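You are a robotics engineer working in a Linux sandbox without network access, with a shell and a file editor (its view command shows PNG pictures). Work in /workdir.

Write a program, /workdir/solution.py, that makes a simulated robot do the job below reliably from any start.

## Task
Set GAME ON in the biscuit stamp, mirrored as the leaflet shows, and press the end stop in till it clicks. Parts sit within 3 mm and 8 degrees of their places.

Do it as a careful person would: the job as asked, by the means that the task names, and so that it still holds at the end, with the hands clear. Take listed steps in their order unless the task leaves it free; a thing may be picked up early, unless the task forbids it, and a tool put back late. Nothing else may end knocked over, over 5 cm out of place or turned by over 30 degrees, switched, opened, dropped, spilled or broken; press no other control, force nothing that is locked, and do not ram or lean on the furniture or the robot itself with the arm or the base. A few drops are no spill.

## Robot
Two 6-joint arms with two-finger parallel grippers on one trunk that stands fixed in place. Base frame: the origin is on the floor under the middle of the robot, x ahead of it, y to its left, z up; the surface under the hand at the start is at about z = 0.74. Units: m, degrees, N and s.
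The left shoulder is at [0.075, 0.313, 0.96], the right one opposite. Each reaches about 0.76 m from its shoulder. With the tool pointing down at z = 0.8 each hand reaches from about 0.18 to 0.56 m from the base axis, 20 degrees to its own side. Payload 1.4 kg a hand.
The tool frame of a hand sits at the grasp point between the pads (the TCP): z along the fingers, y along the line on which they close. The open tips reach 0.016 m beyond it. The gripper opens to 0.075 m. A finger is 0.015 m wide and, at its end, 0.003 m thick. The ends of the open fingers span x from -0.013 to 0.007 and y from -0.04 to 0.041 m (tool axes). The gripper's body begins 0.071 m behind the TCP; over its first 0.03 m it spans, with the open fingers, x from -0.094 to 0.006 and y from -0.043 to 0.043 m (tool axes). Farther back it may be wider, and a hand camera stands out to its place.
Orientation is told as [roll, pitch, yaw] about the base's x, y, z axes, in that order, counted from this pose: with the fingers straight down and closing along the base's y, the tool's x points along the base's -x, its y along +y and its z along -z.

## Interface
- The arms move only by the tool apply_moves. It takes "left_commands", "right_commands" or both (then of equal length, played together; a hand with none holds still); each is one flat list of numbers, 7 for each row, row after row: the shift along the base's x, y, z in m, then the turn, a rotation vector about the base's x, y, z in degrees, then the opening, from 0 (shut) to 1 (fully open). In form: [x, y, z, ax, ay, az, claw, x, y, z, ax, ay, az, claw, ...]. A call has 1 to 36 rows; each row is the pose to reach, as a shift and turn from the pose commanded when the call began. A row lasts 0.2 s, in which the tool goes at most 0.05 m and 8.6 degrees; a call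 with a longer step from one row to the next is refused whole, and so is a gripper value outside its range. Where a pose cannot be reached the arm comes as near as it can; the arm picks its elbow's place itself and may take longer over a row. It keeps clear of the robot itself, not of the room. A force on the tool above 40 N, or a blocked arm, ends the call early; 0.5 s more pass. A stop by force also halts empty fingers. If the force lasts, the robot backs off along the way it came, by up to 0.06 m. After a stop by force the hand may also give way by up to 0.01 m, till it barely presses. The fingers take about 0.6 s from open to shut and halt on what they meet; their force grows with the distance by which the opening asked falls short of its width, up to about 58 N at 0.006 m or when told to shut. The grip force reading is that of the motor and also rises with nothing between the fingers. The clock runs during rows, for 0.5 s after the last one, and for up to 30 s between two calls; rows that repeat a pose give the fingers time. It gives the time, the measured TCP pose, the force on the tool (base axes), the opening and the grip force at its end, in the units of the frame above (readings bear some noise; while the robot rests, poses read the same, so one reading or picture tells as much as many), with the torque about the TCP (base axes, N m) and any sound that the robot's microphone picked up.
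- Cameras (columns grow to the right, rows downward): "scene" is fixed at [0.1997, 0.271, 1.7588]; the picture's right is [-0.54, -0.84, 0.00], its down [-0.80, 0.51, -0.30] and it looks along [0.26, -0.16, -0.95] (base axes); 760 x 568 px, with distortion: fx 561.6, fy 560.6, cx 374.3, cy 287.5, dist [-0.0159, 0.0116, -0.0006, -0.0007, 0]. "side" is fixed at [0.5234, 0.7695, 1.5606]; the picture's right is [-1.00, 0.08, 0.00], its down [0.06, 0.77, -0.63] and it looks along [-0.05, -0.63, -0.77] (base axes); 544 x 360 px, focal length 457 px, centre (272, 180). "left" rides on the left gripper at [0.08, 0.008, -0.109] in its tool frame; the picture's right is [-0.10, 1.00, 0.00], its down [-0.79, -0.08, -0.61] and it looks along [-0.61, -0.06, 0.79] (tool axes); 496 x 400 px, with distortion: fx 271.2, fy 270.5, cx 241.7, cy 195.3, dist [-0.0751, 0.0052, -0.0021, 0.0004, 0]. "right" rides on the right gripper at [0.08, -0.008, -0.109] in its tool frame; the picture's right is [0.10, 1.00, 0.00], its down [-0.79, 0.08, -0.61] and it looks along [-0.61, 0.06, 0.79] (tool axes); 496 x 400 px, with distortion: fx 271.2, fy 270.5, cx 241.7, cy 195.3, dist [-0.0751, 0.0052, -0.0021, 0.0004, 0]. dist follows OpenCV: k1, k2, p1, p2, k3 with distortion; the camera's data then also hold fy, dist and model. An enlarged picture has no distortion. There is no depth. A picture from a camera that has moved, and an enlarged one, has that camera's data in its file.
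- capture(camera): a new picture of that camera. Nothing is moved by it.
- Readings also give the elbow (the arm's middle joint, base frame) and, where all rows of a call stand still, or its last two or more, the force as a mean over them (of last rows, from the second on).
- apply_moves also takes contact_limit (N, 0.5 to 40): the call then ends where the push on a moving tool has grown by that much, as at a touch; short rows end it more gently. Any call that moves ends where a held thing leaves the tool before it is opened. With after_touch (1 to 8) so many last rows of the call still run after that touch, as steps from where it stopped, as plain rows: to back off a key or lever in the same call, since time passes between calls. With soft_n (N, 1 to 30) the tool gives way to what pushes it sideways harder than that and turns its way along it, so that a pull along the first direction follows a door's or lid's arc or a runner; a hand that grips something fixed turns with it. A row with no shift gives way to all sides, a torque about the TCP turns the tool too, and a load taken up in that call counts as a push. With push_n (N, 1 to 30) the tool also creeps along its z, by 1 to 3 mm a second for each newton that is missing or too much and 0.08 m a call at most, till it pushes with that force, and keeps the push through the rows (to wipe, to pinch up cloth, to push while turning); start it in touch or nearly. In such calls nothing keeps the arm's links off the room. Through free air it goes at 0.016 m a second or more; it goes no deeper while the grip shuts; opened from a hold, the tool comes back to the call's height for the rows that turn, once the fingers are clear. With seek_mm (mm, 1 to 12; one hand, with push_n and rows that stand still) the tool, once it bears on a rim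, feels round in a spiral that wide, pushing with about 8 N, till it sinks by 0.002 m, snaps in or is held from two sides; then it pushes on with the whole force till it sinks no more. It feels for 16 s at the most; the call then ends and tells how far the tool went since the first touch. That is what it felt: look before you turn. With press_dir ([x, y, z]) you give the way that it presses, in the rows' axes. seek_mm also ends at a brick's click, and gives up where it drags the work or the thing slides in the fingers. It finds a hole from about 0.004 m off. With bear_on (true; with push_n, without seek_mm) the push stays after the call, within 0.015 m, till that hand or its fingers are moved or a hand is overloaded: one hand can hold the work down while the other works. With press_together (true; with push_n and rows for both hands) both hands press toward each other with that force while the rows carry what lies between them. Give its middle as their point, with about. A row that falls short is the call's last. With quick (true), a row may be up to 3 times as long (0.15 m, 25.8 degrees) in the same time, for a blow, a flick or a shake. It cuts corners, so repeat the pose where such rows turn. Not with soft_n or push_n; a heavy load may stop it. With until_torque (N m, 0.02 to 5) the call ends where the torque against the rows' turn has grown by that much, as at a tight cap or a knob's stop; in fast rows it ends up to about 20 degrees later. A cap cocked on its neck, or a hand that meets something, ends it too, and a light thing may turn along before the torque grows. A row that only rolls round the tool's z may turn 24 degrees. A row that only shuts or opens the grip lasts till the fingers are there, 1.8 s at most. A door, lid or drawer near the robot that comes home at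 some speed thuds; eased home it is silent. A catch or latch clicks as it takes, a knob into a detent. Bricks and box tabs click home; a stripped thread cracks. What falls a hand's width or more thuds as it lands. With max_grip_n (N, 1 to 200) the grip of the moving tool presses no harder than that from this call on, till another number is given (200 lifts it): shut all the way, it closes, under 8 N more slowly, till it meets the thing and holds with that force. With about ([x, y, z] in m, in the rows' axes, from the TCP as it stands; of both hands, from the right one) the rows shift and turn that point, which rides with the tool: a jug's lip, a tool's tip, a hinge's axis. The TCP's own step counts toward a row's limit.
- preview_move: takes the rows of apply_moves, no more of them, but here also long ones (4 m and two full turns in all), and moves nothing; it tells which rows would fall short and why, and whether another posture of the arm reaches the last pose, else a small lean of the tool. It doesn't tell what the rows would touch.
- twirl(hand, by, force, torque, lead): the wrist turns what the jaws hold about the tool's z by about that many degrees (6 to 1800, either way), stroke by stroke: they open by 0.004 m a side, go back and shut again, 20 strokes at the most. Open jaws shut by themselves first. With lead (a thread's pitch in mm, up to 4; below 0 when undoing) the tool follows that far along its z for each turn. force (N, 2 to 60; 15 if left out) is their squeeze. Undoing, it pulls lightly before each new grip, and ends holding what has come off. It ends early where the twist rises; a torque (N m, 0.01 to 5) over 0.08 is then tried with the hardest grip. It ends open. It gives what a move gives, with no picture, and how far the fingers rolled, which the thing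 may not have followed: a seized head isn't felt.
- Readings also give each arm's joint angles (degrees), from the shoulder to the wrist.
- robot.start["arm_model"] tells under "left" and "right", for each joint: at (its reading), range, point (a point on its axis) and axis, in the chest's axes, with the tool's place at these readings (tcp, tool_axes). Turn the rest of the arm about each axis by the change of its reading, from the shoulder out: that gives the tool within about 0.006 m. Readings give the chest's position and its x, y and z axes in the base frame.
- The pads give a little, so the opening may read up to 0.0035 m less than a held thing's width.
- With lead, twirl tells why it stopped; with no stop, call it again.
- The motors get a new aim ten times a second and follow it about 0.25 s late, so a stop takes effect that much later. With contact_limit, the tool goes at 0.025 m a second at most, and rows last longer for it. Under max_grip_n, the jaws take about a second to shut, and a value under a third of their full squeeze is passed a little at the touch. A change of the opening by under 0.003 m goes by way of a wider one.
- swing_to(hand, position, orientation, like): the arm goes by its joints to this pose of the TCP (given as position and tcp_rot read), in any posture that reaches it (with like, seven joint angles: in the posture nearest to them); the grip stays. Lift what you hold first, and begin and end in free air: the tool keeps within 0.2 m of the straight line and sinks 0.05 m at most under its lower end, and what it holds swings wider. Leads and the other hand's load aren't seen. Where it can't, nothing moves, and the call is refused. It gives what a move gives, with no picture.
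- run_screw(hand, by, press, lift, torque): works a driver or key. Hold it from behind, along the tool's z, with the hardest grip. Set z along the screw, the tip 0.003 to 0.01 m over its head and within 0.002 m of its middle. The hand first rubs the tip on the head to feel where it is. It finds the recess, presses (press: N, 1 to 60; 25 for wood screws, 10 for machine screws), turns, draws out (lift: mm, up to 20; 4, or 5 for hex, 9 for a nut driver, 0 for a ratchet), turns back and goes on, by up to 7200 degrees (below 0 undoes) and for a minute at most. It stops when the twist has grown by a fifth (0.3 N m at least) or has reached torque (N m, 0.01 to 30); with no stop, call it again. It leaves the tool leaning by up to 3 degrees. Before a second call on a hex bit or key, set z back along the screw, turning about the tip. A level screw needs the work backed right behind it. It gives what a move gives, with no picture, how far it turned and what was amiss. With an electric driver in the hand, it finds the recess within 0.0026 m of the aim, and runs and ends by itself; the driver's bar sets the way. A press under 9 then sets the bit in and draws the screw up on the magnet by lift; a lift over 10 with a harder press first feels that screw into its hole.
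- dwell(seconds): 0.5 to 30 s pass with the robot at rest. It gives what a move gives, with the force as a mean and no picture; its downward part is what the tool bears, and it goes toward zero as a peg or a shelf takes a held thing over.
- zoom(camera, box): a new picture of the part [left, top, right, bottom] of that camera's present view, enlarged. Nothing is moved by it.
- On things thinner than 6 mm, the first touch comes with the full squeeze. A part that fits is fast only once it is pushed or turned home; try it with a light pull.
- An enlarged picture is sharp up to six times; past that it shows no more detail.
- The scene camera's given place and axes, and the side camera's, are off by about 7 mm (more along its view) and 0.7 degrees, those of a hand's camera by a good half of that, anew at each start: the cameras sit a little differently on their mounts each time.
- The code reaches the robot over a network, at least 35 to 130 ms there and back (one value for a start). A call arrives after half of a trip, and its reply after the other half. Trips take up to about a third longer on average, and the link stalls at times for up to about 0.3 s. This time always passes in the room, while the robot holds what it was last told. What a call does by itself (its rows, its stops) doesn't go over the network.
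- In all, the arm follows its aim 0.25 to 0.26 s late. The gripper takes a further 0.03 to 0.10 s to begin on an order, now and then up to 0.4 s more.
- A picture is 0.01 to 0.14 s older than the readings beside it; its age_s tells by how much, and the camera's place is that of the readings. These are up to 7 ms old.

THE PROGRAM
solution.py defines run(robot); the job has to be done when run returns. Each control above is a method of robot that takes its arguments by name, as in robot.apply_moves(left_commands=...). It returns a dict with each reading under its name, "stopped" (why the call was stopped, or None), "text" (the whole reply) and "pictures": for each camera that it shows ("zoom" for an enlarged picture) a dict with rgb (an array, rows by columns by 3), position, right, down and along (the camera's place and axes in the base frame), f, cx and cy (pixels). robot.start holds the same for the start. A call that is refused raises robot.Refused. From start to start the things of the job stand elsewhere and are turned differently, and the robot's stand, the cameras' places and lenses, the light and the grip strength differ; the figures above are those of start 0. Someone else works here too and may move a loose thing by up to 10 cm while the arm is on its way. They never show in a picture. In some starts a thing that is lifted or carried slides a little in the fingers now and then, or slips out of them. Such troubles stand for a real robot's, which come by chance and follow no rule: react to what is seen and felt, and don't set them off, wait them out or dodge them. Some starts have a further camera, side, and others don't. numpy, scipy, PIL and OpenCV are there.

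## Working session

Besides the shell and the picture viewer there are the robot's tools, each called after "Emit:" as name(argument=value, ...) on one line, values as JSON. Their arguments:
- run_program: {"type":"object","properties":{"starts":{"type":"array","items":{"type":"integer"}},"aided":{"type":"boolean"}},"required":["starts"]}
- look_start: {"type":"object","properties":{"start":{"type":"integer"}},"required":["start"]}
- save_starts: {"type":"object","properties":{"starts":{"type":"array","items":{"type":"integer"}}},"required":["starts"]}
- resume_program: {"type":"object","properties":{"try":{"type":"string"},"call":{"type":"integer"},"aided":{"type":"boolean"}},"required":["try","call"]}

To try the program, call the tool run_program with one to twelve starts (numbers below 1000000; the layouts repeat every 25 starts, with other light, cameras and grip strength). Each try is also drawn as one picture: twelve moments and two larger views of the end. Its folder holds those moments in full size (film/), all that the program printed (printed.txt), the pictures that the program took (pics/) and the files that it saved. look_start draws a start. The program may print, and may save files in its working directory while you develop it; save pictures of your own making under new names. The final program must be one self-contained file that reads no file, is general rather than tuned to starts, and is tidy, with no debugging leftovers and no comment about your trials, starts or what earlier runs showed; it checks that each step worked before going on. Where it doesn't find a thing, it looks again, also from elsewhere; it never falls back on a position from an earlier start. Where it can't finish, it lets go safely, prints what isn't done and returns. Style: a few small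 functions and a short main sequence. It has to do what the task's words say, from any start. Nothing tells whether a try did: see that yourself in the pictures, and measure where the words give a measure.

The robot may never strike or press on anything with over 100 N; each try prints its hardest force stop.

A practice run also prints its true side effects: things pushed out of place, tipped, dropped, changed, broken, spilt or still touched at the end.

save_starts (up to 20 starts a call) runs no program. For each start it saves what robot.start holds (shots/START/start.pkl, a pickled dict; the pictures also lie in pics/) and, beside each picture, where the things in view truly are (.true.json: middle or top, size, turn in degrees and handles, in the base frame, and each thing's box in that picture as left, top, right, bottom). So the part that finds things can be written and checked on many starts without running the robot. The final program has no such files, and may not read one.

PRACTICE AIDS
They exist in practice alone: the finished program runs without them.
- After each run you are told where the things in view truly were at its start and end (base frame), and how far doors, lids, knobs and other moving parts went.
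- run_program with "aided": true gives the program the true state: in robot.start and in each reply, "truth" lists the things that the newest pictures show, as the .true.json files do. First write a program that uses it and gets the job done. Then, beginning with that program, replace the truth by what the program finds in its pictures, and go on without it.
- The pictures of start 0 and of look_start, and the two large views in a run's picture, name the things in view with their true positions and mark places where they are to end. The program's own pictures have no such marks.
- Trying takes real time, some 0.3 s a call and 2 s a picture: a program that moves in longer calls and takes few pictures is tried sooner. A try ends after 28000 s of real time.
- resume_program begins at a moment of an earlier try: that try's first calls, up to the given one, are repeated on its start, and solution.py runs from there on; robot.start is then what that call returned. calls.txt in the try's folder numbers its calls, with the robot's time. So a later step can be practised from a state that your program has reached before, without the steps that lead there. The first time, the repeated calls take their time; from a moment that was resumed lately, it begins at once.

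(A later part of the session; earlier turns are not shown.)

```bash
cd /workdir && cat src/arm.py src/vis.py
```

```text
import itertools
import re

import cv2
import numpy as np
from scipy.linalg import eigvalsh
from scipy.spatial import ConvexHull

MM, DEG = 0.001, np.pi / 180
X, Y, Z = np.eye(3)
DOWN = np.diag([-1.0, 1.0, -1.0])


def turn(vector):
    return cv2.Rodrigues(np.asarray(vector, float))[0]


def turn_vector(R):
    return cv2.Rodrigues(np.ascontiguousarray(R))[0].ravel()


def pose(R=np.eye(3), p=(0, 0, 0)):
    T = np.eye(4)
    T[:3, :3], T[:3, 3] = R, p
    return T


def inv(T):
    return pose(T[:3, :3].T, -T[:3, :3].T @ T[:3, 3])


def apply(T, points):
    return np.asarray(points) @ T[:3, :3].T + T[:3, 3]


def moved(T, step):
    """T shifted by step[:3] and turned about its own origin by step[3:], in base axes."""
    return pose(turn(step[3:]) @ T[:3, :3], T[:3, 3] + step[:3])


def raised(T, height):
    return pose(T[:3, :3], T[:3, 3] + height * Z)


def difference(goal, T):
    return np.r_[goal[:3, 3] - T[:3, 3], turn_vector(goal[:3, :3] @ T[:3, :3].T)]


def norm(v):
    return float(np.linalg.norm(v))


def first(option):
    return option[0]


class Setback(Exception):
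    """A step did not work as meant."""


class Arm:
    """One arm: its kinematics, and moves that allow for the friction in its joints."""
    SHOULDER, UPPER, FORE = np.array([0.02, 0, 0.96]), np.array([0, 0, 0.264]), np.array([0.245, 0, 0.06])
    WRIST, TOOL = np.array([0, 0, -0.074]), np.array([-0.0439, 0, -0.1663])
    LOW = np.array([-100, -60, -60, -172, -80, -112]) * DEG
    HIGH = np.array([100, 112, 80, -7, 80, 112]) * DEG
    REST = np.array([25, -28, 48, -20, 0, 90]) * DEG
    SCATTER = np.array([0.08, 0.12, 0.2, 0.12, 0.1, 0.12]) * DEG
    STIFFNESS = np.array([80, 80, 80, 12, 12, 12])
    SPAN = 0.075

    def __init__(self, robot, hand):
        self.robot, self.hand = robot, hand
        self.side = 1 if hand == "left" else -1
        self.base = np.array([0.06, 0.3 * self.side, 0])
        self.band = np.array([[0.38, 1.15, 0.65, 0.7, 0.6, 0.58], [0.38, 1.55, 1.0, 0.7, 0.6, 0.58]]) * DEG
        self.opening, self.halted, self.heard = 1.0, False, set()
        self.read(robot.start)
        self.aim = self.q.copy()
        self.way = np.zeros(6)

    def frames(self, q):
        R, p, axes, points = np.eye(3), self.base, [], []
        links = (self.SHOULDER, self.UPPER, self.FORE, self.WRIST, 0 * Z, self.TOOL)
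        for angle, axis, link in zip(q, (Z, Y, Y, Y, X, Z), links):
            axes.append(R @ axis)
            points.append(p)
            R = R @ turn(axis * angle)
            p = p + R @ link
        return pose(R @ DOWN, p), np.array(axes), np.array(points)

    def forward(self, q):
        return self.frames(q)[0]

    def angles(self, T):
        """The joint angles for a tool pose, whatever their limits. If it is too far off, the arm stretches toward it."""
        R = T[:3, :3] @ DOWN
        wrist = T[:3, 3] - R @ self.TOOL - self.base
        heading = np.arctan2(wrist[1], wrist[0])
        back = turn(-heading * Z)
        R = back @ R
        pitch = np.arctan2(R[0, 2], R[2, 2])
        reach = back @ wrist - turn(pitch * Y) @ self.WRIST - self.SHOULDER
        a, b, c = norm(self.UPPER), norm(self.FORE), norm(reach)
        bend = np.arccos(np.clip((c * c - a * a - b * b) / (2 * a * b), -1, np.cos(12 * DEG)))
        shoulder = np.arctan2(reach[0], reach[2]) - np.arctan2(b * np.sin(bend), a + b * np.cos(bend))
        elbow = bend - np.arctan2(self.FORE[0], self.FORE[2])
        return np.array([heading, shoulder, elbow, pitch - shoulder - elbow,
                         -np.arcsin(np.clip(R[1, 2], -1, 1)), np.arctan2(R[1, 0], R[1, 1])])

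    def inverse(self, T, margin=0.0):
        """The joint angles for a tool pose, or None if it is out of reach."""
        q = self.angles(T)
        return q if np.all(q > self.LOW + margin) and np.all(q < self.HIGH - margin) else None

    def nearest(self, T):
        """A pose within reach that comes near to T."""
        return self.forward(np.clip(self.angles(T), self.LOW - 3.5 * DEG, self.HIGH + 3.5 * DEG))

    def read(self, reply):
        get = lambda name: reply[f"{self.hand}_{name}"]
        roll, pitch, yaw = np.array(get("tcp_rot")) * DEG
        self.T = pose(turn(yaw * Z) @ turn(pitch * Y) @ turn(roll * X) @ DOWN, get("position"))
        q = (np.delete(get("joint angles"), 2) - [0, 0, 90, 90, 90, 0]) * DEG
        self.q = q * [-self.side, 1, 1, 1, self.side, self.side]
        self.T = pose(self.forward(self.q)[:3, :3], self.T[:3, 3])
        self.gap, self.force = get("finger_gap"), np.array(get("contact_force"))
        self.heard |= set(re.findall(r"\w+", str(reply.get("heard", ""))))
        self.reply = reply

    def send(self, aims, opening=None, **options):
        """Plays joint aims, one for each row."""
        self.opening = self.opening if opening is None else opening
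        for row in range(0, len(aims), 36):
            begin, part = self.forward(self.aim), aims[row:row + 36]
            steps = [difference(self.forward(q), begin) for q in part]
            rows = [float(v) for s in steps for v in (*s[:3], *s[3:] / DEG, self.opening)]
            self.read(self.robot.apply_moves(**{f"{self.hand}_commands": rows}, **options))
            self.aim = part[-1].copy()
            note("aim", self.hand, self.aim.copy(), self.q.copy(), len(part))  # dbg
            if self.reply["stopped"] or "out of reach" in self.reply["text"]:
                self.aim, self.way, self.halted = self.q.copy(), np.zeros(6), True
                raise Setback(f"the {self.hand} arm stopped: {self.reply['stopped'] or 'a pose is out of reach'}")

    def load(self, q):
        """How much each joint's friction band has grown: the shoulder's does with the reach."""
        return np.array([1, 0.25 + 2 * norm((self.frames(q)[2][3] - self.base)[:2]), 1, 1, 1, 1])

    def follow(self, path, lead=0.85, pace=1.0, opening=None, rest=2, **options):
        """Goes through joint positions, with each aim ahead by its joint's friction band."""
        start, at, aim, aims = self.q.copy(), self.q, self.aim, []
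        slack, way = self.aim - self.q, self.way.copy()
        for q in path:
            going = np.abs(q - at) > 0.02 * DEG
            sign = np.sign(q - at)
            band = np.where(sign > 0, self.band[0], self.band[1]) * self.load(q) * lead
            onward = (sign == way) & (slack * sign > 0.5 * band) & (slack * sign < 2 * band)
            slack = np.where(going & ~onward, sign * band, slack)
            way = np.where(going, sign, way)
            step = difference(self.forward(q + slack), self.forward(aim))
            count = int(max(norm(step[:3]) / 0.035, np.abs(q + slack - aim).sum() / (9 * DEG),
                            norm(step[3:]) / (7 * DEG)) / pace) + 1
            aims += list(np.linspace(aim, q + slack, count + 1)[1:])
            at, aim = q, q + slack
        self.send(aims + [aim] * rest, opening, **options)
        self.way = way

    def learn(self, before):
        travel, slack = self.q - before, (self.aim - self.q) / self.load(self.q)
        for j in np.flatnonzero((np.abs(travel) > 0.25 * DEG) & (np.sign(travel) == self.way)):
            band = self.band[0 if travel[j] > 0 else 1]
            band[j] += 0.35 * np.clip(slack[j] * self.way[j] - band[j], -0.5 * DEG, 0.5 * DEG)

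    def correction(self, error, weights, point):
        """The joint step that best removes a weighted error at a point, leaving joints at rest where that is surer."""
        _, axes, joints = self.frames(self.q)
        J = np.vstack([np.cross(axes, point - joints).T, axes.T]) * weights[:, None]
        best = (error @ error, np.zeros(6))
        for chosen in itertools.product((False, True), repeat=6):
            chosen, step = np.array(chosen), np.zeros(6)
            if chosen.any():
                step[chosen] = np.linalg.lstsq(J[:, chosen], error, rcond=None)[0]
                scatter = np.where(np.sign(step) == self.way, 1, 1.7) * self.SCATTER * chosen
                cost = norm(error - J @ step) ** 2 + np.sum((J * scatter) ** 2)
                best = min(best, (cost, step), key=first)
        return best[1]

    def settle(self, goal, across, height, angle, tries, about=np.eye(4)):
        """Works the tool toward a pose, till a point that rides with it is within these bounds."""
        weights = 1 / np.array([across, across, height, angle, angle, angle])
        for _ in range(tries):
            error = difference(goal @ about, self.T @ about) * weights
            before, step = self.q.copy(), self.correction(error, weights, (self.T @ about)[:3, 3])
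            if max(norm(error[:2]), abs(error[2]), norm(error[3:])) < 1 or not step.any():
                return
            self.follow([self.q + step])
            self.learn(before)

    def line(self, *goals, stride=0.02, **options):
        """Takes the TCP along straight lines through these poses."""
        path, before = [], self.q.copy()
        for goal in goals:
            begin, end = path[-1] if path else before, self.inverse(goal, -4 * DEG)
            if end is None:
                raise Setback("a pose is out of reach")
            at = self.forward(begin)[:3, 3] if path else self.T[:3, 3]
            count = int(max(norm(goal[:3, 3] - at) / stride, np.abs(end - begin).max() / (6 * DEG))) + 1
            for share in np.arange(1, count + 1) / count:
                between = begin + share * (end - begin)
                q = self.inverse(pose(self.forward(between)[:3, :3], at + share * (goal[:3, 3] - at)), -4 * DEG)
                path.append(between if q is None else q)
        self.follow(path, **options)
        self.learn(before)

    def lift(self, height, stride=0.015, **options):
        """Goes straight up, or as nearly so as the joints allow."""
        self.line(self.nearest(raised(self.T, height)), stride=stride, **options)

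    def travel(self, goal, **options):
        """Goes to a pose through free air. Far ahead, where the leaflet stands, it goes straight in and out."""
        ways = [self.nearest(pose(T[:3, :3], (0.57, *T[1:3, 3]))) for T in (self.T, goal) if T[0, 3] > 0.63]
        self.line(*ways, goal, **options)

    def grip(self, gap, **options):
        self.send([self.aim] * 2, gap / self.SPAN, **options)

    def release(self):
        """Takes back any push that is left in the joints, then opens wider than a tile's foot."""
        eased = self.q + np.clip(self.aim - self.q, -0.5 * self.band[1], 0.5 * self.band[0])
        self.send(np.linspace(self.aim, eased, 4)[1:])
        self.way = np.zeros(6)
        self.grip(max(self.gap, 0.022) + 0.013)

    def bear(self, force):
        """Bears straight down with the fingertips, each joint's aim ahead by its share of the load, and eases off."""
        T, axes, joints = self.frames(self.q)
        levers = np.cross(axes, apply(T, 0.016 * Z) - joints) @ -Z
        aim = self.q + levers * force / self.STIFFNESS + np.tanh(levers / 0.1) * self.band[0] * self.load(self.q)
        aims = np.linspace(self.aim, aim, 11)
        self.send([*aims[1:], aim, aim])
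        note("borne", force, difference(self.T, T) / ([MM] * 3 + [DEG] * 3), self.force, self.heard)  # dbg
        self.send(aims[::-2])
        self.way = np.zeros(6)

    def swing(self, position):
        """Goes to a pose with the fingers straight down, after which the aim is known."""
        self.read(self.robot.swing_to(hand=self.hand, position=list(position), orientation=[0, 0, 0]))
        self.aim, self.way, self.halted = self.inverse(pose(DOWN, position)), np.zeros(6), False
        self.send([self.aim] * 2)

    def rise(self):
        """Goes up clear of the things on the table. After a halt it then makes sure of its aim."""
        for _ in range(3):
            if self.T[2, 3] < 0.815:
                self.lift(0.83 - self.T[2, 3])
        if self.halted:
            self.swing((0.3, 0.27 * self.side, 0.89))

    def park(self):
        """Draws back, out of the cameras' way. A hand that holds something stays over the table."""
        rest = self.forward(self.REST * [self.side, 1, 1, 1, 1, self.side])
        if self.opening == 0 and self.gap > 0.012:
            rest = pose(DOWN, (0.3, 0.32 * self.side, 0.835))
        if norm(difference(rest, self.T)[:3]) > 0.03:
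            self.rise()
            self.travel(rest, stride=0.03, rest=0)


# ---------------------------------------------------------------- shapes (in mm)

class Part:
    """A convex piece of one paint."""

    def __init__(self, corners, paint):
        hull = ConvexHull(np.array(corners, float) * MM)
        self.corners, self.paint = hull.points[hull.vertices], paint
        self.planes = np.unique(hull.equations.round(7), axis=0)
        edges = [hull.points[np.delete(facet, k)] for i, facet in enumerate(hull.simplices)
                 for k, other in enumerate(hull.neighbors[i])
                 if other > i and hull.equations[i, :3] @ hull.equations[other, :3] < 0.99]
        counts = [int(norm(b - a) / (2 * MM if norm(b - a) > 0.05 else 0.8 * MM)) for a, b in edges]
        self.marks = np.array([(a + (b - a) * (i + 0.5) / count, (b - a) / norm(b - a))
                               for (a, b), count in zip(edges, counts) for i in range(count)])

    def hit(self, origin, rays):
        """Distances along the rays to this piece (inf at a miss) and the way it faces there."""
        slope = self.planes[:, :3] @ rays.T + 1e-12
        reach = -(self.planes[:, :3] @ origin + self.planes[:, 3])[:, None] / slope
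        entry = np.where(slope < 0, reach, -np.inf)
        near, far = entry.max(0), np.where(slope > 0, reach, np.inf).min(0)
        return np.where((near <= far) & (near > 0), near, np.inf), self.planes[entry.argmax(0), :3]


def box(xs, ys, zs, paint, bevel=0.0):
    corners = np.array(list(itertools.product(xs, ys, zs)), float)
    inward = np.sign(corners.mean(0) - corners) * bevel
    return Part(np.vstack([corners + inward * (1 - axis) for axis in (X, Y, Z)]), paint)


def prism(outline, span, axis, paint):
    return Part([np.insert(np.array(corner, float), axis, end) for corner in outline for end in span], paint)


GLYPHS = {"N": "10001 11001 11001 10101 10011 10011 10001", "O": "01110 10001 10001 10001 10001 10001 01110",
          "E": "11111 10000 10000 11110 10000 10000 11111", "M": "10001 11011 10101 10101 10001 10001 10001",
          "A": "01110 10001 10001 11111 10001 10001 10001", "G": "01110 10001 10000 10111 10001 10001 01111"}


def tile_shape(name):
    """A tile or the end stop; a letter is mirrored, with its head toward y."""
    if name == "stop":
        return [box((-12, 12), (-15, 15), (0, 7), name, 1), box((-12, 12), (-8.9, 8.9), (5, 18), name, 1)]
    foot = [(a * x, b * y) for a in (-1, 1) for b in (-1, 1) for x, y in ((10, 13.8), (8.8, 15))]
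    parts = [prism(foot, (0, 2.6), 2, name), box((-10, 10), (-11, 11), (2.6, 18), name, 0.5)]
    for row, dots in enumerate(GLYPHS.get(name, "").split()):
        for run in re.finditer("1+", dots):
< truncated lines 317-335 >
...NK = np.vstack([TIP[5:], [(6, 0, -50), (6, 24, -50), (-66, 0, -50), (-66, 6, -50)]])


def finger_shape(gap, pieces=(TIP, SHANK)):
    return [Part((piece + gap / MM / 2 * Y) * (1, s, 1), "finger") for piece in pieces for s in (-1, 1)]


ORDER = ("N", "O", "blank", "E", "M", "A", "G", "stop")
LEAFLET = Part([(x, s * y, z) for x, y, z in ((0, 210, 0), (148, 210, 265), (193, 170, 0)) for s in (-1, 1)], "white")
SHAPES = {name: tile_shape(name) for name in ORDER} | {"stamp": stamp_shape(), "leaflet": [LEAFLET]}


# ---------------------------------------------------------------- pictures

HUES = {name: np.reshape(pale_and_deep, (2, 2)) for name, pale_and_deep in {
    "N": (0.2, -0.33, 0.42, -0.68), "O": (-0.3, -0.27, -0.65, -0.5), "E": (-0.38, 0.47, -0.85, 0.95),
    "M": (0.5, -0.18, 0.88, -0.38), "A": (0.53, 0.55, 0.74, 1.6), "G": (0.8, 0.13, 1.4, 0.3),
    "stop": (0.16, 0.88, 0.23, 1.7), "teal": (-0.8, 0.04, -1.05, 0.05), "wood": (0.35, 0.4, 0.4, 0.5),
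    "table": (0.18, 0.39, 0.21, 0.45), "white": (0.02, 0.09, 0.03, 0.1)}.items()}
UNLIT = {"white": np.array([(0.02, 0.09), (0.08, 0.25)]), "wood": np.array([(0.18, 0.21), (0.4, 0.5)])}
DARK = ("blank", "finger")


def hue(rgb):
    """The ratios of red to green and of green to blue, for colours measured against the table's brightness."""
    logs = np.log(np.maximum(rgb, 0) + 0.04)
    return logs[..., :2] - logs[..., 1:]


def ramp(value, low, high):
    return np.clip((value - low) / (high - low), 0, 1)


def fill(image, pixels, value):
    cv2.fillConvexPoly(image, cv2.convexHull((pixels * 16).astype(np.int32)), value, shift=4)


class View:
    """A picture without distortion, scaled to the table's brightness, and the place of its camera."""

    def __init__(self, picture, T=None, wide=None):
        rgb, self.f, self.centre = picture["rgb"], picture["f"], np.array([picture["cx"], picture["cy"]]) - 0.5
        axes = np.array([picture[key] for key in ("right", "down", "along")]).T
        self.T = pose(turn(turn_vector(axes)), picture["position"]) if T is None else T
        if "dist" in picture:
            lens = lambda fy: np.array([[self.f, 0, self.centre[0]], [0, fy, self.centre[1]], [0, 0, 1]])
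            rgb = cv2.undistort(rgb, lens(picture["fy"]), np.array(picture["dist"], float), None, lens(self.f))
        self.rgb = cv2.GaussianBlur(rgb.astype(np.float32), (0, 0), 0.6)
        self.cast, self.light = (wide.cast, wide.light) if wide else self.first_tone()
        sample = self.rgb[::4, ::4].reshape(-1, 3)
        tints = hue(sample / max(np.percentile(sample, 70), 1)) - HUES["table"][0]
        table = np.linalg.norm(tints - self.cast, axis=1) < 0.15
        if table.mean() > 0.1:
            self.cast, self.light = np.median(tints[table], axis=0), np.median(sample[table].mean(1))
        self.rgb /= np.float32(self.light)

    def first_tone(self):
        """A first guess at the colour cast and the light, from the warmer colours where the table lies."""
        rgb = np.vstack([*self.sample(self.project(GRID[::3, ::3])), *self.rgb[::40, ::40]])
        light = max(np.nanpercentile(rgb, 70), 1)
        return np.nanpercentile(hue(rgb / light), 70, axis=0) - HUES["table"][0], light

    def project(self, points):
        p = apply(inv(self.T), points)
        return self.centre + self.f * p[..., :2] / np.maximum(p[..., 2:], 0.02)

    def rays(self, pixels):
        flat = (np.asarray(pixels) - self.centre) / self.f
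        return np.concatenate([flat, np.ones_like(flat[..., :1])], -1) @ self.T[:3, :3].T

    def on_level(self, points, height):
        """Where these points seem to lie on a level plane."""
        eye = self.T[:3, 3]
        return eye + (points - eye) * (height - eye[2]) / np.minimum(points[..., 2:] - eye[2], -MM)

    def sample(self, pixels, hidden=()):
        """The colours at these pixels; nan outside the picture and behind the hidden shapes."""
        rgb, pixels = self.rgb.copy() if hidden else self.rgb, pixels.astype(np.float32)
        for part, T in placed(hidden):
            fill(rgb, self.project(apply(T, part.corners)), (np.nan,) * 3)
        return cv2.remap(rgb, pixels[..., 0], pixels[..., 1], cv2.INTER_LINEAR, borderValue=(np.nan,) * 3)

    def likeness(self, rgb, paint, lit=True):
        """From 0 to 1, how much these colours look like a paint. Unlit white takes some of the table's tint."""
        shade, tint = rgb.mean(-1), hue(rgb) - self.cast
        if paint in DARK:
            return np.nan_to_num(ramp(shade, 0.68, 0.36) * ramp(np.linalg.norm(tint - (0.05, 0.1), axis=-1), 0.5, 0.35))
        paint = "white" if paint == "letter" else paint
        away = {}
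        for name, (pale, deep) in (HUES if lit else HUES | UNLIT).items():
            depth = np.clip((tint - pale) @ (deep - pale) / norm(deep - pale) ** 2, 0, 1)
            away[name] = np.linalg.norm(tint - pale - depth[..., None] * (deep - pale), axis=-1)
        lead = away.pop(paint) - np.min(list(away.values()), axis=0)
        bright = ramp(shade, 0.45, 0.7) if paint == "white" and lit else 1
        return np.nan_to_num(ramp(lead, 0.08, -0.08) * bright)


# ---------------------------------------------------------------- fitting shapes to pictures

def placed(shapes):
    return [(part, T) for parts, T in shapes for part in parts]


def corners_of(parts):
    return np.vstack([part.corners for part in parts])


def search(view, parts, T, radius, yaws, grain, riders=(), hidden=()):
    """The best match near T of a shape and of what rides on it, by painted areas as seen on a level plane."""
    pieces = [(part.paint, apply(at, part.corners)) for part, at in placed([(parts, pose()), *riders])]
    corners = apply(T, corners_of(parts))
    middle = (corners.min(0) + corners.max(0)) / 2
    size, level = np.linalg.norm((corners - middle)[:, :2], axis=1).max(), middle[2] + 0.2 * np.ptp(corners[:, 2])
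    slant = norm((view.T[:3, 3] - middle)[:2]) / (view.T[2, 3] - level)
    if T[:3, 2] @ (view.T[:3, 3] - middle) < 0:
        pieces.reverse()
    half, slack = int((size + 0.006 + 0.016 * min(abs(slant), 3)) / grain), int(radius / grain)
    steps = np.arange(-half - slack, half + slack + 1) * grain
    grid = np.stack([*np.meshgrid(middle[0] + steps, middle[1] + steps), np.full((len(steps),) * 2, level)], -1)
    rgb = view.sample(view.project(grid), hidden)
    paints = list(dict.fromkeys(paint for paint, _ in pieces))
    masks = [view.likeness(rgb, paint).astype(np.float32) for paint in paints]
    weights = np.array([1 if any(part.paint == paint for part in parts) else 0.5 for paint in paints])
    shown = np.isfinite(rgb[..., 0]).astype(np.float32)

    def mean_over(mask, area):
        total = lambda image: cv2.matchTemplate(image, area.astype(np.float32), cv2.TM_CCORR)
        return total(mask) / np.maximum(area.sum() if shown.all() else total(shown), 0.4 * area.sum() + 1)

    best = (-np.inf, T)
    for yaw in yaws:
        turned = pose(turn(yaw * Z), middle) @ pose(p=-middle) @ T
        drawn, scores = np.zeros((2 * half + 1,) * 2, np.uint8), []
        for paint, points in pieces:
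            fill(drawn, (view.on_level(apply(turned, points), level) - middle)[:, :2] / grain + half, paints.index(paint) + 1)
        for k, mask in enumerate(masks):
            inside = drawn == k + 1
            near = cv2.distanceTransform((~inside).astype(np.uint8), cv2.DIST_L2, 3) * grain < 0.002 + 0.06 * size
            outside = (drawn > 0 if paints[k] == "letter" else near) & ~inside
            scores.append(mean_over(mask, inside) - mean_over(mask, outside))
        areas = np.bincount(drawn.ravel(), minlength=len(masks) + 1)[1:]
        score = np.average(scores, axis=0, weights=weights * np.minimum(areas * (grain / 0.008) ** 2, 1) + 1e-6)
        _, top, _, at = cv2.minMaxLoc(score.astype(np.float32))
        if top > best[0]:
            best = (top, moved(turned, np.r_[(np.array(at) - slack) * grain, 0, 0, 0, 0]))
    return best


def first_hits(view, pieces, pixels):
    """For each pixel: how far off the first piece is, which one it is (-1 for none), and the way it faces."""
    rays, count = view.rays(pixels), len(pixels)
    ranges, which, faces = np.full(count, 9.0), np.full(count, -1), np.zeros((count, 3))
    for k, (part, T) in enumerate(pieces):
        outline = view.project(apply(T, part.corners))
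        near = np.flatnonzero(np.all((pixels > outline.min(0) - 1) & (pixels < outline.max(0) + 1), axis=1))
        distance, facing = part.hit(apply(inv(T), view.T[:3, 3]), rays[near] @ T[:3, :3])
        closer = distance < ranges[near]
        ranges[near[closer]], which[near[closer]], faces[near[closer]] = distance[closer], k, facing[closer]
    return ranges, which, faces


def shading(view, parts, T):
    """From 0 to 1, how well a shape's faces account for the light and dark within its outline."""
    outline = view.project(apply(T, corners_of(parts)))
    pixels = np.stack(np.meshgrid(*np.linspace(outline.min(0), outline.max(0), 50).T), -1)
    _, which, faces = first_hits(view, placed([(parts, T)]), pixels.reshape(-1, 2))
    inside = cv2.erode((which >= 0).reshape(50, 50).astype(np.uint8), np.ones((5, 5)), borderValue=0).ravel() > 0
    logs = np.log(np.nan_to_num(view.sample(pixels)).reshape(-1, 3) + 0.04)
    labels = which + faces @ (0.1, 0.2, 0.4)
    spread = lambda chosen: np.abs(logs[chosen] - np.median(logs[chosen], axis=0)).sum() + 1e-9
    return 1 - sum(spread(inside & (labels == label)) for label in set(labels[inside])) / spread(inside)


def visible_edges(view, parts, T, others):
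    """Points on the visible edges of a shape's main paint, the ways out across them, and which ones are inner edges.
    A tile's top shows no colour when it is seen at a glancing angle."""
    main = next(part.paint for part in parts if part.paint != "wood")
    points, along = np.vstack([part.marks for part in parts if part.paint != "wood"]).transpose(1, 0, 2)
    pixels = view.project(apply(T, points))
    across = (view.project(apply(T, points + along * MM)) - pixels)[:, ::-1] * (1, -1)
    across /= np.linalg.norm(across, axis=1)[:, None] + 1e-9
    depth = apply(inv(view.T) @ T, points)[:, 2]
    aside = across * (0.03 * MM * view.f / depth)[:, None]
    ranges, which, faces = first_hits(view, placed([(parts, T), *others]), np.vstack([pixels - aside, pixels + aside, pixels]))
    ranges, which, up = (values.reshape(3, -1) for values in (ranges, which, faces[:, 2]))
    hidden = (which >= len(parts)) & ((ranges < depth + 1 * MM) | (main == "white"))
    inside = np.all((pixels > 3) & (pixels < np.array(view.rgb.shape[1::-1]) - 4), axis=1) & (depth > 0.03)
    seen = inside & (ranges[2] > depth - 0.02 * MM) & ~hidden[0] & ~hidden[1]
    painted = np.isin(which[:2], [k for k, part in enumerate(parts) if part.paint == main])
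    if main == "white":
        (a, b), jump = painted, np.abs(ranges[0] - ranges[1]) > 2 * MM
        top_a = np.where(jump, ranges[0] < ranges[1], up[0] > up[1])
        inner = a & b & (jump | (np.abs(up[0] - up[1]) > 0.5)) & (np.where(top_a, up[0], up[1]) > 0.99)
        flip = np.where(inner, ~top_a, b)
    else:
        eye = apply(inv(T), view.T[:3, 3])
        a, b = painted & ~((up[:2] > 0.3) & (eye[2] - points[:, 2] < 0.33 * norm(eye)))
        inner, flip = (a != b) & painted.all(0), b
    keep = seen & ((a != b) | inner)
    return points[keep], np.where(flip[:, None], -across, across)[keep], inner[keep], main


def edge_offsets(view, pixels, across, inner, paint, reach):
    """How far across each point the picture's edge lies, in pixels, and how clear it is."""
    steps = np.arange(-reach - 3, reach + 4)
    sideways = across[:, ::-1] * (1, -1)
    lines = pixels[:, None] + steps[:, None] * across[:, None]
    rgb = sum(view.sample(lines + k * sideways[:, None]) for k in (-1, 0, 1)) / 3
    like, shade = view.likeness(rgb, paint), np.nan_to_num(rgb.mean(2))
    change = np.nan_to_num(rgb[:, 2:-4] - rgb[:, 4:-2])
    if paint in DARK:
        gate = ramp(like[:, :-6], 0, 0.6) * ramp(shade[:, 6:] / (shade[:, :-6] + 0.02), 1.1, 1.5)
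        gate *= np.maximum(ramp(shade[:, 6:], 0.34, 0.46), inner[:, None])
    elif paint == "white":
        either = view.likeness(rgb, paint, lit=False)
        gate = np.where(inner[:, None], like[:, :-6] * either[:, 6:] * (change.sum(2) > 0),
                        np.clip(either[:, :-6] - either[:, 6:] * ramp(shade[:, 6:], 0.3, 0.45), 0, 1))
    else:
        gate = np.clip(like[:, :-6] - like[:, 6:] * ~inner[:, None], 0, 1)
    strength = np.linalg.norm(change, axis=2)
    peak = np.zeros_like(gate, bool)
    peak[:, 1:-1] = (strength[:, 1:-1] >= strength[:, :-2]) & (strength[:, 1:-1] > strength[:, 2:])
    contrast = np.minimum(strength / (0.2 + 0.8 * shade[:, 3:-3]), 0.5)
    score = peak * gate * contrast * np.exp(-0.7 * (steps[3:-3] / reach) ** 2)
    k, every = np.clip(score.argmax(1), 1, 2 * reach - 1), np.arange(len(pixels))
    left, middle, right = (strength[every, k + i] for i in (-1, 0, 1))
    fraction = np.clip(0.5 * (right - left) / np.maximum(2 * middle - left - right, 1e-6), -0.5, 0.5)
    return k - reach + fraction, ramp(score[every, k], 0.04, 0.15)


def fit(view, parts, T, doubt, others=(), reaches=(3, 2, 1.2, 0.8, 0.6), prior=None):
    """Refines a pose by the shape's edges; doubt is its spread beforehand, reaches are how far to look, in mm.
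    Gives the share of the edges met, taken for the direction in which it is worst, and the pose."""
    prior = T if prior is None else prior
    known = np.diag(1 / np.square(doubt)) if np.ndim(doubt) == 1 else np.linalg.inv(doubt)
    for reach in reaches:
        points, across, inner, paint = visible_edges(view, parts, T, others)
        if len(points) < 12:
            return 0.0, prior
        scale = view.f / np.median(apply(inv(view.T) @ T, points)[:, 2]) * MM
        begin = view.project(apply(T, points))
        offset, clear = edge_offsets(view, begin, across, inner, paint, max(3, int(round(reach * scale))))
        clear *= ~inner | (reach < 2.5)
        measure = lambda at: np.sum((view.project(apply(at, points)) - begin) * across, axis=1)
        J = np.stack([measure(moved(T, step * 1e-5)) / 1e-5 for step in np.eye(6)], 1)
        floor = max(0.4, 0.12 * scale)
        for width in np.geomspace(max(reach * scale, 2 * floor), max(0.25 * reach * scale, floor), 6):
            miss = offset - measure(T)
            weight = clear / (1 + (miss / width) ** 2) ** 2 / (4 * floor) ** 2
            information = known + J.T @ (J * weight[:, None])
            T = moved(T, np.linalg.solve(information, J.T @ (weight * miss) + known @ difference(prior, T)))
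    met = (np.abs(offset - measure(T)) < 3 * floor) & (clear > 0.2)
    ways = J[:, :2] / (np.linalg.norm(J[:, :2], axis=1)[:, None] + 1e-9) * np.where(inner, 0.4, 1)[:, None]
    shares = eigvalsh(ways.T @ (ways * met[:, None]) + 4 * met.mean() * np.eye(2), ways.T @ ways + 4 * np.eye(2))
    return shares[0], T
```

```bash
cd /workdir && cat src/see.py src/plan.py
```

```text
# ---------------------------------------------------------------- finding the parts

TABLE, FLOOR, WALL = 0.74, 0.017, 0.0244
GRID = np.stack([*np.meshgrid(np.arange(0.24, 0.78, 0.002), np.arange(-0.54, 0.54, 0.002))], -1)
GRID = np.dstack([GRID, np.full(GRID.shape[:2], TABLE + 0.014)])
CUBE = np.array(list(itertools.product((-1, 1), repeat=3)))
FIXED_DOUBT = np.array([0.02, 0.02, 0.02, 0.7 * DEG, 0.7 * DEG, 10 * DEG])
FALLEN_DOUBT = np.array([0.02, 0.02, 0.003, 5 * DEG, 5 * DEG, 10 * DEG])
LOOKOUT_DOUBT = np.array([0.04, 0.04, 0.03, 2.5 * DEG, 2.5 * DEG, 10 * DEG])
FIRST_DOUBT = np.array([0.01, 0.01, 0.01, 2.5 * DEG, 2.5 * DEG, 6 * DEG])
NEXT_DOUBT = np.array([0.004, 0.004, 0.0025, 0.8 * DEG, 0.8 * DEG, 2 * DEG])
SYMMETRIC = ("N", "O", "blank", "stop")


def slot(name):
    """Where a part ends up along the stamp."""
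    return 0.071 if name == "stop" else -0.074 + 0.02 * ORDER.index(name)


def in_stamp(stamp, x, height=0.0):
    return stamp @ pose(p=(x, 0, FLOOR + height))


def in_channel(stamp, name, x):
    """The pose of a part that stands in the channel; the stop rides a little high till it is pressed."""
    return in_stamp(stamp, x, 0.002 * (name == "stop"))


def rested(name, spot, R):
    """The pose of a tile that is turned over by R and lies on a spot."""
    lowest = (corners_of(SHAPES[name]) @ R[2]).min()
    return spot @ pose(R, (*-0.01 * R[:2, 2], -lowest))


def over_channel(stamp, T):
    x, y, _ = apply(inv(stamp), T[:3, 3])
    return abs(x) < 0.092 and abs(y) < 0.022


def at_lips(stamp, T):
    """Whether a part is at the stretch of the channel that can be entered only through the bay."""
    return over_channel(stamp, T) and apply(inv(stamp), T[:3, 3])[0] < 0.064


def in_bay(name, stamp, T):
    """Whether a part stands on the bay's floor, the right way round."""
    at = inv(stamp) @ T
    along = abs(at[0, 0]) if name in SYMMETRIC else at[0, 0]
    return np.all(np.abs(at[:3, 3] - (0.071, 0, FLOOR)) < (0.007, 0.0035, 0.0045)) and min(along, at[2, 2]) > 0.985


class Camera:
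    """A fixed camera, or one that rides on an arm."""

    def __init__(self, robot, name, arm=None):
        self.robot, self.name, self.arm = robot, name, arm
        self.wide = View(robot.start["pictures"][name])
        self.mount = inv(arm.T) @ self.wide.T if arm else None

    def place(self):
        return self.arm.T @ self.mount if self.arm else self.wide.T

    def capture(self):
        self.wide = View(self.robot.capture(camera=self.name)["pictures"][self.name], self.place(), self.wide)
        return self.wide

    def zoom(self, points):
        """An enlarged picture that holds these points."""
        self.wide.T, size = self.place(), np.array(self.wide.rgb.shape[1::-1])
        pixels = np.clip(self.wide.project(points), 0, size)
        half = size * np.clip(np.max(np.ptp(pixels, axis=0) / size) / 2, 1 / 12, 0.5)
        centre = np.clip((pixels.min(0) + pixels.max(0)) / 2, half, size - half)
        reply = self.robot.zoom(camera=self.name, box=[int(round(v)) for v in (*centre - half, *centre + half)])
        return View(reply["pictures"]["zoom"], self.place(), self.wide)

    def level(self, stamp):
        """Shifts a fixed camera along its view till the stamp stands on the table, and gives the stamp's pose."""
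        along = self.wide.T[:3, 2]
        step = np.r_[along * (TABLE - stamp[2, 3]) / along[2] * (self.arm is None), 0, 0, 0]
        self.wide.T = moved(self.wide.T, step)
        return moved(stamp, step)

    def calibrate(self):
        """Corrects where a hand's camera sits, by the open fingertips in its picture."""
        tips, shanks = finger_shape(Arm.SPAN, [TIP]), finger_shape(Arm.SPAN, [SHANK])
        view = self.zoom(apply(self.arm.T, CUBE * (0.01, 0.05, 0.015)))
        view.T, T, share = self.mount, np.eye(4), 0
        for reaches in ((9, 7, 5, 4, 3), (3, 2, 1.2), (0.8, 0.6, 0.6)):
            share, T = fit(view, tips, T, np.repeat([0.005, 0.4 * DEG], 3), [(shanks, T)], reaches, np.eye(4))
        note("calibrate", self.name, share, T[:3, 3] / MM)  # dbg
        if share > 0.52:
            self.mount = inv(T) @ self.mount
        return share > 0.52


def blobs(view, paint, least, leaflet):
    """Places on the table where a patch of a paint stands out by at least so much, the clearest first.
    The pictures in the leaflet are left out."""
    mask = view.likeness(view.sample(view.project(GRID), [(SHAPES["leaflet"], leaflet)]), paint).astype(np.float32)
    strength = cv2.GaussianBlur(mask, (0, 0), 4) - 1.3 * cv2.blur(mask, (35, 35))
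    peaks = (strength == cv2.dilate(strength, np.ones((15, 15)))) & (strength > least)
    return GRID[peaks][np.argsort(-strength[peaks])] - 0.014 * Z


def loaded(stamp, tiles):
    """The shapes of the tiles in the stamp; tiles tells where along it each one stands."""
    return [(SHAPES[name], in_channel(stamp, name, x)) for name, x in tiles.items()]


def track_stamp(view, guess, radius, yaws, doubt, tiles, hidden=()):
    """The best fit of the stamp within a radius and some turns of a guess."""
    def refine(T, *stages):
        prior = T
        for reaches in stages:
            share, T = fit(view, SHAPES["stamp"], T, doubt, [*loaded(T, tiles), *hidden], reaches, prior)
        return share - min(0.02 * (difference(T, guess)[2] / doubt[2]) ** 2, 0.2), T

    best = refine(guess, (3, 2, 1.2, 0.8, 0.6))
    if best[0] < 0.8:
        riders = [([box((-10, 10), (-11, 11), (7, 19), name)], in_stamp(pose(), x)) for name, x in tiles.items()]
        _, T = search(view, SHAPES["stamp"], guess, radius, yaws, 1.5 * MM, riders, hidden)
        for x in (0, -7, 7, -14, 14):
            if best[0] < 0.77:
                best = max(best, refine(T @ pose(p=x * MM * X), (7, 5, 4, 3), (2, 1.2, 0.8, 0.6)), key=first)
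    return best


def bay_ahead(view, stamp):
    """How much more the lips over an empty channel break off toward x than at the other end."""
    xs = np.arange(-76, 77, 2) * MM
    lips = np.array([[(x, y, WALL) for x in xs] for y in (-0.0135, 0.0135)])
    shade = np.nan_to_num(view.sample(view.project(apply(stamp, lips))).mean(-1))
    change = np.minimum(np.abs(shade / (np.median(shade, axis=1)[:, None] + 1e-6) - 1), 1)
    return change[:, xs > 0.06].mean() - change[:, xs < -0.06].mean()


def find_stamp(camera, before, tiles):
    """The stamp's pose, or None. Its ends are told apart by the bay, and later by how it lay before."""
    def look(guess, ends):
        view = camera.zoom(apply(guess, CUBE * (0.11, 0.036, 0.02) + 0.018 * Z))
        yaw = np.arctan2(guess[1, 0], guess[0, 0])
        fits = [track_stamp(view, pose(turn((yaw + end) * Z), guess[:3, 3]), 0.012, np.arange(-6, 7, 1.5) * DEG, FIXED_DOUBT, tiles)
                for end in ends]
        note("stamp", camera.name, [f[0] for f in fits], [bay_ahead(view, f[1]) for f in fits])  # dbg
        return max([fit for fit in fits if before is not None or bay_ahead(view, fit[1]) > 0.1], key=first, default=(0, None))

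    share, T = (0, None) if before is None else look(before, [0])
    if share < 0.7:
        _, guess = search(camera.wide, SHAPES["stamp"], pose(p=(0.46, 0, TABLE)), 0.27, np.arange(0, 180, 5) * DEG, 2.5 * MM)
        ends = [0, np.pi] if before is None else [np.pi * (guess[:3, 0] @ before[:3, 0] < 0)]
        share, T = max((share, T), look(guess, ends), key=first)
    return camera.level(T) if share > 0.5 else None


def find_leaflet(view):
    """The pose of the leaflet's foot edge, with x toward its back."""
    T = pose(p=(0.65, 0, TABLE))
    for radius, yaw, grain in ((0.2, 4, 6), (0.04, 1.5, 3), (0.012, 0.5, 2)):
        _, T = search(view, SHAPES["leaflet"], T, radius, np.arange(-3, 4) * yaw * DEG, grain * MM)
    return T


def match_tile(view, name, guess, doubt, others, known=False):
    """How well a tile lying near a guess matches a view, and its pose. A known turn is favoured."""
    def match(T, radius, yaw, *starts):
        score, T = search(view, SHAPES[name], T, radius, (yaw + np.arange(-8, 9, 4)) * DEG, 0.6 * MM)
        share, T = max((fit(view, SHAPES[name], start, doubt, others) for start in (T, *starts)), key=first)
        return score + share, T

    score, T = match(guess, 0.012, 0, *(guess @ pose(p=x * MM * X) for x in (-3, 0, 3))) if known else (0, guess)
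    if score > 1.2:
        return score + 0.4, T
    _, found = search(view, SHAPES[name], guess, 0.012, np.arange(0, 360, 7.5) * DEG, 0.6 * MM)
    yaws = range(0, 180 if name in SYMMETRIC and guess[2, 2] > 0.9 else 360, 90)
    return max([(score + 0.4, T)] + [match(found, 0.006, yaw) for yaw in yaws], key=first)


def match_fallen(view, name, place, upright, stamp, others):
    """The best match of a tile that has fallen over near a place, or onto the stamp.
    It counts for less where the upright pose accounts better for the shading."""
    turns = [turn(90 * DEG * Y), turn((119 if name == "stop" else 105) * DEG * X), turn(np.pi * Y)]
    spot = pose(p=view.on_level(place + 0.014 * Z, stamp[2, 3] + WALL + 0.014) - 0.014 * Z)
    if over_channel(stamp, spot):
        guesses = [rested(name, spot, R) for R in (np.eye(3), *turns)]
    else:
        guesses = [rested(name, pose(p=place), R) for R in turns]
    matches = [match_tile(view, name, guess, FALLEN_DOUBT, others) for guess in guesses]
    lack = lambda T: max(shading(view, SHAPES[name], upright) - shading(view, SHAPES[name], T), 0)
    return max(((score - 0.15 - 0.7 * lack(T), T) for score, T in matches), key=first)


def find_tile(camera, name, stamp, leaflet, tiles, last):
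    """A tile's pose, on the table or in the stamp, or None. It is looked for first where it was left."""
    others = [(SHAPES["stamp"], stamp), *loaded(stamp, {other: x for other, x in tiles.items() if other != name})]
    last = last if last is not None and last[2, 2] > 0.9 else None
    guesses = [] if last is None else [last]
    for place in blobs(camera.wide, name, 0.015, leaflet)[:6]:
        inside, on_top = (pose(stamp[:3, :3], camera.wide.on_level(place + 0.014 * Z, stamp[2, 3] + 0.014 + height) - 0.014 * Z)
                          for height in (FLOOR, WALL))
        guess = pose(p=place) if not over_channel(stamp, inside) else on_top if at_lips(stamp, inside) and name not in tiles else inside
        guesses += [guess] * (last is None or norm((guess - last)[:2, 3]) > 0.008)
    best, looks = (0.9, None), []
    for guess in guesses:
        doubt = LOOKOUT_DOUBT if camera.arm else FIXED_DOUBT * (1, 1, 0.05 if over_channel(stamp, guess) else 0.2, 1, 1, 1)
        known = guess is last or name in tiles and over_channel(stamp, guess)
        view = camera.zoom(apply(guess, CUBE * 0.03))
        match = match_tile(view, name, guess, doubt, others, known)
        note("tile", camera.name, name, *match)  # dbg
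        best = max(best, match, key=first)
        looks.append((view, view.on_level(guess[:3, 3] + 0.014 * Z, TABLE + 0.014) - 0.014 * Z, match[1]))
        if best[0] > 1.3:
            looks = looks[-1:] * bool(best[0] < 1.6)
            break
    for view, place, upright in looks:
        match = match_fallen(view, name, place, upright, stamp, others)
        note("fallen", camera.name, name, *match)  # dbg
        best = max(best, match, key=first)
    return best[1]


def track_held(view, name, tool, T, others, settled):
    """The share of a held tile's edges that are met, and its pose: T, unless it has clearly slid or turned."""
    axes = np.kron(np.eye(2), tool[:3, :3])
    doubt = lambda slide, spin: axes @ np.diag(np.square([slide, 0.3 * MM, slide, 0.4 * DEG, spin, 0.4 * DEG])) @ axes.T
    share, near = fit(view, SHAPES[name], T, doubt(0.1 * MM, 0.2 * DEG) if settled else doubt(1 * MM, 1 * DEG), others,
                      (0.6,) if settled else (3, 2, 1.2, 0.8, 0.6))
    best = (share + 0.15, share, T if settled else near)
    for spin, spread in ((0, 0.5), (0, 5), (-8, 5), (8, 5)) if share < 0.6 else ():
        start = moved(T, np.r_[0, 0, 0, spin * DEG * tool[:3, 1]])
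        share, far = fit(view, SHAPES[name], start, doubt(3 * MM, spread * DEG), others, (7, 5, 4, 3, 2, 1.2, 0.8, 0.6))
        unlikely = norm(difference(far, T) / np.repeat([14 * MM, 16 * DEG], 3)) ** 2
        best = max(best, (share * (share > 0.55) - unlikely, share, far), key=first)
    return best[1:]


# ---------------------------------------------------------------- choosing grasps

HOVER, LIFTED, TRUNK = 0.055, 0.0108, 0.162
FINGER_POINTS = np.vstack([TIP] + [TIP[[0, 1, 3, 4]] * (1 - k) + TIP[5:] * k for k in (0.2, 0.4, 0.7)]
                          + [SHANK[:4] * (1 - k) + SHANK[4:] * k for k in (0.2, 0.5)]) * MM
LATTICE = np.array(list(itertools.product((-1, 0, 1), repeat=3)))
BODY_POINTS = np.vstack([LATTICE * (13, 20, 13) @ turn(37 * DEG * Y) + (87, 0, -118),
                         LATTICE * (52, 46, 15) + (-44, 0, -84),
                         LATTICE * (52, 55, 25) + (-44, 0, -126)]) * MM


def hand_points(gap):
    finger = FINGER_POINTS + gap / 2 * Y
    return np.vstack([finger, finger * (1, -1, 1), BODY_POINTS])


def stamp_blocks(stamp, count):
    """The stamp with so many tiles in it, as blocks: a pose, half sizes, a height and a rounding."""
    row = in_stamp(stamp, -0.084 + 0.01 * count)
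    return [(stamp, (0.089, 0.021), WALL, 0), (stamp, (0.1, 0.026), 0.014, 0),
            (in_stamp(stamp, -0.0865), (0.0025, 0.021), 0.015, 0), (row, (0.01 * count, 0.011), 0.021 if count else 0, 0)]


def loose_blocks(view, stamp, leaflet, tile):
    """The other tiles on the table, as round blocks."""
    apart = lambda place: norm(place[:2] - tile[:2, 3]) > 0.02 and np.any(np.abs(apply(inv(stamp), place)[:2]) > (0.115, 0.042))
    return [(pose(p=place), (0, 0), 0.025, 0.017) for paint in (*ORDER, "teal", "wood")
            for place in list(filter(apart, blobs(view, paint, 0.1, leaflet)))[:3]]


def clearance(points, blocks):
    least = points[:, 2].min() - TABLE
    for T, half, height, rounding in blocks:
        p = apply(inv(T), points)
        beside = np.linalg.norm(np.maximum(np.abs(p[:, :2]) - half, 0), axis=1) - rounding
        least = min(least, np.maximum(beside, p[:, 2] - height).min())
    return least


def strain(arm, T, gap, blocks, leaflet, shift):
    """How awkward a tool pose is, by tilt, joint limits and nearness to things; inf where it won't do."""
    joints = [arm.inverse(moved(T, np.r_[shift + height * Z, 0, 0, 0]), 2 * DEG) for height in (0, HOVER)]
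    if joints[0] is None or joints[1] is None or T[1, 3] * arm.side < -0.17:
        return np.inf
    room = np.minimum(joints - arm.LOW, arm.HIGH - joints).min(0)
    farther = pose(T[:3, :3], T[:3, 3] + shift + 0.03 * (T[:3, 3] - arm.base) * (1, 1, 0) + HOVER * Z)
    points = apply(T, hand_points(gap))
    free = clearance(points, [block for block in blocks if norm(block[0][:3, 3] - T[:3, 3]) < 0.3])
    ahead = -(apply(inv(leaflet), points) @ LEAFLET.planes[:, :3].T + LEAFLET.planes[:, 3]).max(1).min()
    aside = np.abs(points[:, 1]).max() - max(0.45, abs(T[1, 3]) + 0.06)
    behind = TRUNK - points[:, 0].min() - shift[0]
    if free < 0.0015 or ahead > 0.035 or behind > 0:
        return np.inf
    tilt = np.arccos(min(-T[2, 2], 1))
    return ((tilt / (30 * DEG)) ** 2 + 5 * ramp(tilt, 33 * DEG, 50 * DEG) + 3 * np.sum(ramp(room, 25 * DEG, 0) ** 2)
            + ramp(free, 0.008, 0) ** 2 + 16 * ramp(ahead, -0.03, 0.035) + 5 * ramp(aside, 0, 0.04)
            + 5 * ramp(behind, -0.035, 0) + 2 * (arm.inverse(farther) is None))


class Grasp:
    """A hold on two sides of a tile: the tool's pose in the tile's frame, and the width between the pads.
    A rough one, askew or on a fallen tile, serves only to bring the tile to a better spot."""

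    def __init__(self, name, quarter, tilt, skew=0.0, fallen=False):
        R = turn((quarter * np.pi / 2 + skew) * Z) @ turn(-tilt * Y) @ DOWN
        pad = R @ (0.001, 0, 0.014 if fallen else 0.011)
        self.T = pose(R, (-pad[0], -pad[1], 0.0115 - pad[2] if fallen else LIFTED - (TIP @ R[2]).min() * MM))
        self.name, self.endwise, self.skew, self.rough, self.misses = name, quarter % 2 == 1, skew, fallen or skew != 0, 0
        self.width = ((0.0178, 0.024) if name == "stop" else (0.022, 0.02))[quarter % 2]
        self.opening = (0.03 if fallen and not self.endwise else self.width) + 0.014 + 0.02 * abs(np.sin(skew))

    def lean(self):
        """How far the tile must lean when it is set down from this hold."""
        tilt = np.arctan2(-self.T[2, 0], -self.T[2, 2])
        return tilt - np.clip(tilt, -25 * DEG, 50 * DEG)

    def over(self, spot):
        """The tool's pose for setting the tile down on a spot."""
        return rested(self.name, spot, turn(self.lean() * self.T[:3, 1])) @ self.T


def grasps(name, skews=(0,), fallen=False):
    return [Grasp(name, quarter, tilt * DEG, skew * DEG, fallen) for quarter in range(4) for skew in skews
            for tilt in (range(-180, 180, 10) if fallen else (*range(-15, 56, 5), 52.5))]


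def bay_poses(name, stamp):
    """The poses in which a part may go into the bay."""
    T = in_stamp(stamp, 0.0712, 0.0035)
    return [T, T @ pose(turn(np.pi * Z))] if name in SYMMETRIC else [T]


def free_spots(view):
    """Poses on bare places of the table, in easy reach of both arms."""
    rgb = view.sample(view.project(GRID - 0.014 * Z))
    bare = (view.likeness(rgb, "table") + view.likeness(rgb, "wood") > 0.5).astype(np.uint8)
    room = cv2.distanceTransform(cv2.medianBlur(bare, 3), cv2.DIST_L2, 3)[::5, ::5].ravel() * 0.002
    places = GRID[::5, ::5].reshape(-1, 3) - 0.014 * Z
    rank = np.linalg.norm(places[:, :2] - (0.35, 0), axis=1) - 2 * np.minimum(room, 0.06)
    spots = []
    for place in places[np.argsort(np.where((room > 0.03) & (places[:, 0] > 0.29), rank, np.inf))[:600]]:
        if all(norm(place - other) > 0.08 for other in spots):
            spots.append(place)
    return [pose(turn(yaw * DEG * Z), spot) for spot in spots[:6] for yaw in range(0, 360, 20)]


def pusher(R, stamp):
    """For shut fingers turned by R: the TCP's offset from the middle of the pushed tile's rear foot edge,
    and the slope of the finger where it meets the tile."""
    tips = np.vstack([TIP, TIP * (1, -1, 1)]) * MM @ (stamp[:3, :3].T @ R).T
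    lift = 0.0105 - tips[:, 2].min()
    shares = np.linspace(0, 1, 41)[:, None, None, None]
    points = (tips[:, None] * shares + tips[None] * (1 - shares)).reshape(-1, 3) + lift * Z
    low, high = (points[points[:, 2] < top] for top in (0.015, 0.018))
    touching = high[high[:, 0] < high[:, 0].min() + 0.3 * MM]
    offset = np.array([-high[:, 0].min(), -touching[:, 1].mean(), lift])
    return offset, np.arctan2(low[:, 0].min() - high[:, 0].min(), 0.003)


def push_pose(R, stamp, x):
    """The pose in which shut fingers turned by R touch the back of a tile at x in the channel."""
    return pose(R, apply(stamp, pusher(R, stamp)[0] + (x + 0.01, 0, FLOOR)))


def press_pose(R, stamp, x):
    """The pose in which shut fingers turned by R touch the top of a part at x in the channel."""
    tips = np.vstack([TIP, TIP * (1, -1, 1)]) * MM @ R.T
    lowest = tips[tips[:, 2] < tips[:, 2].min() + 1 * MM]
    return pose(R, in_stamp(stamp, x, 0.021)[:3, 3] - lowest.mean(0))


def leanings(arm, place):
    """Tool orientations that lean away from an arm's base, with any roll."""
    heading = np.arctan2(*(place - arm.base)[1::-1])
    return [turn(heading * Z) @ turn(-tilt * DEG * Y) @ turn(roll * DEG * Z) @ DOWN
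            for tilt in range(0, 56, 5) for roll in range(-90, 91, 15)]
```

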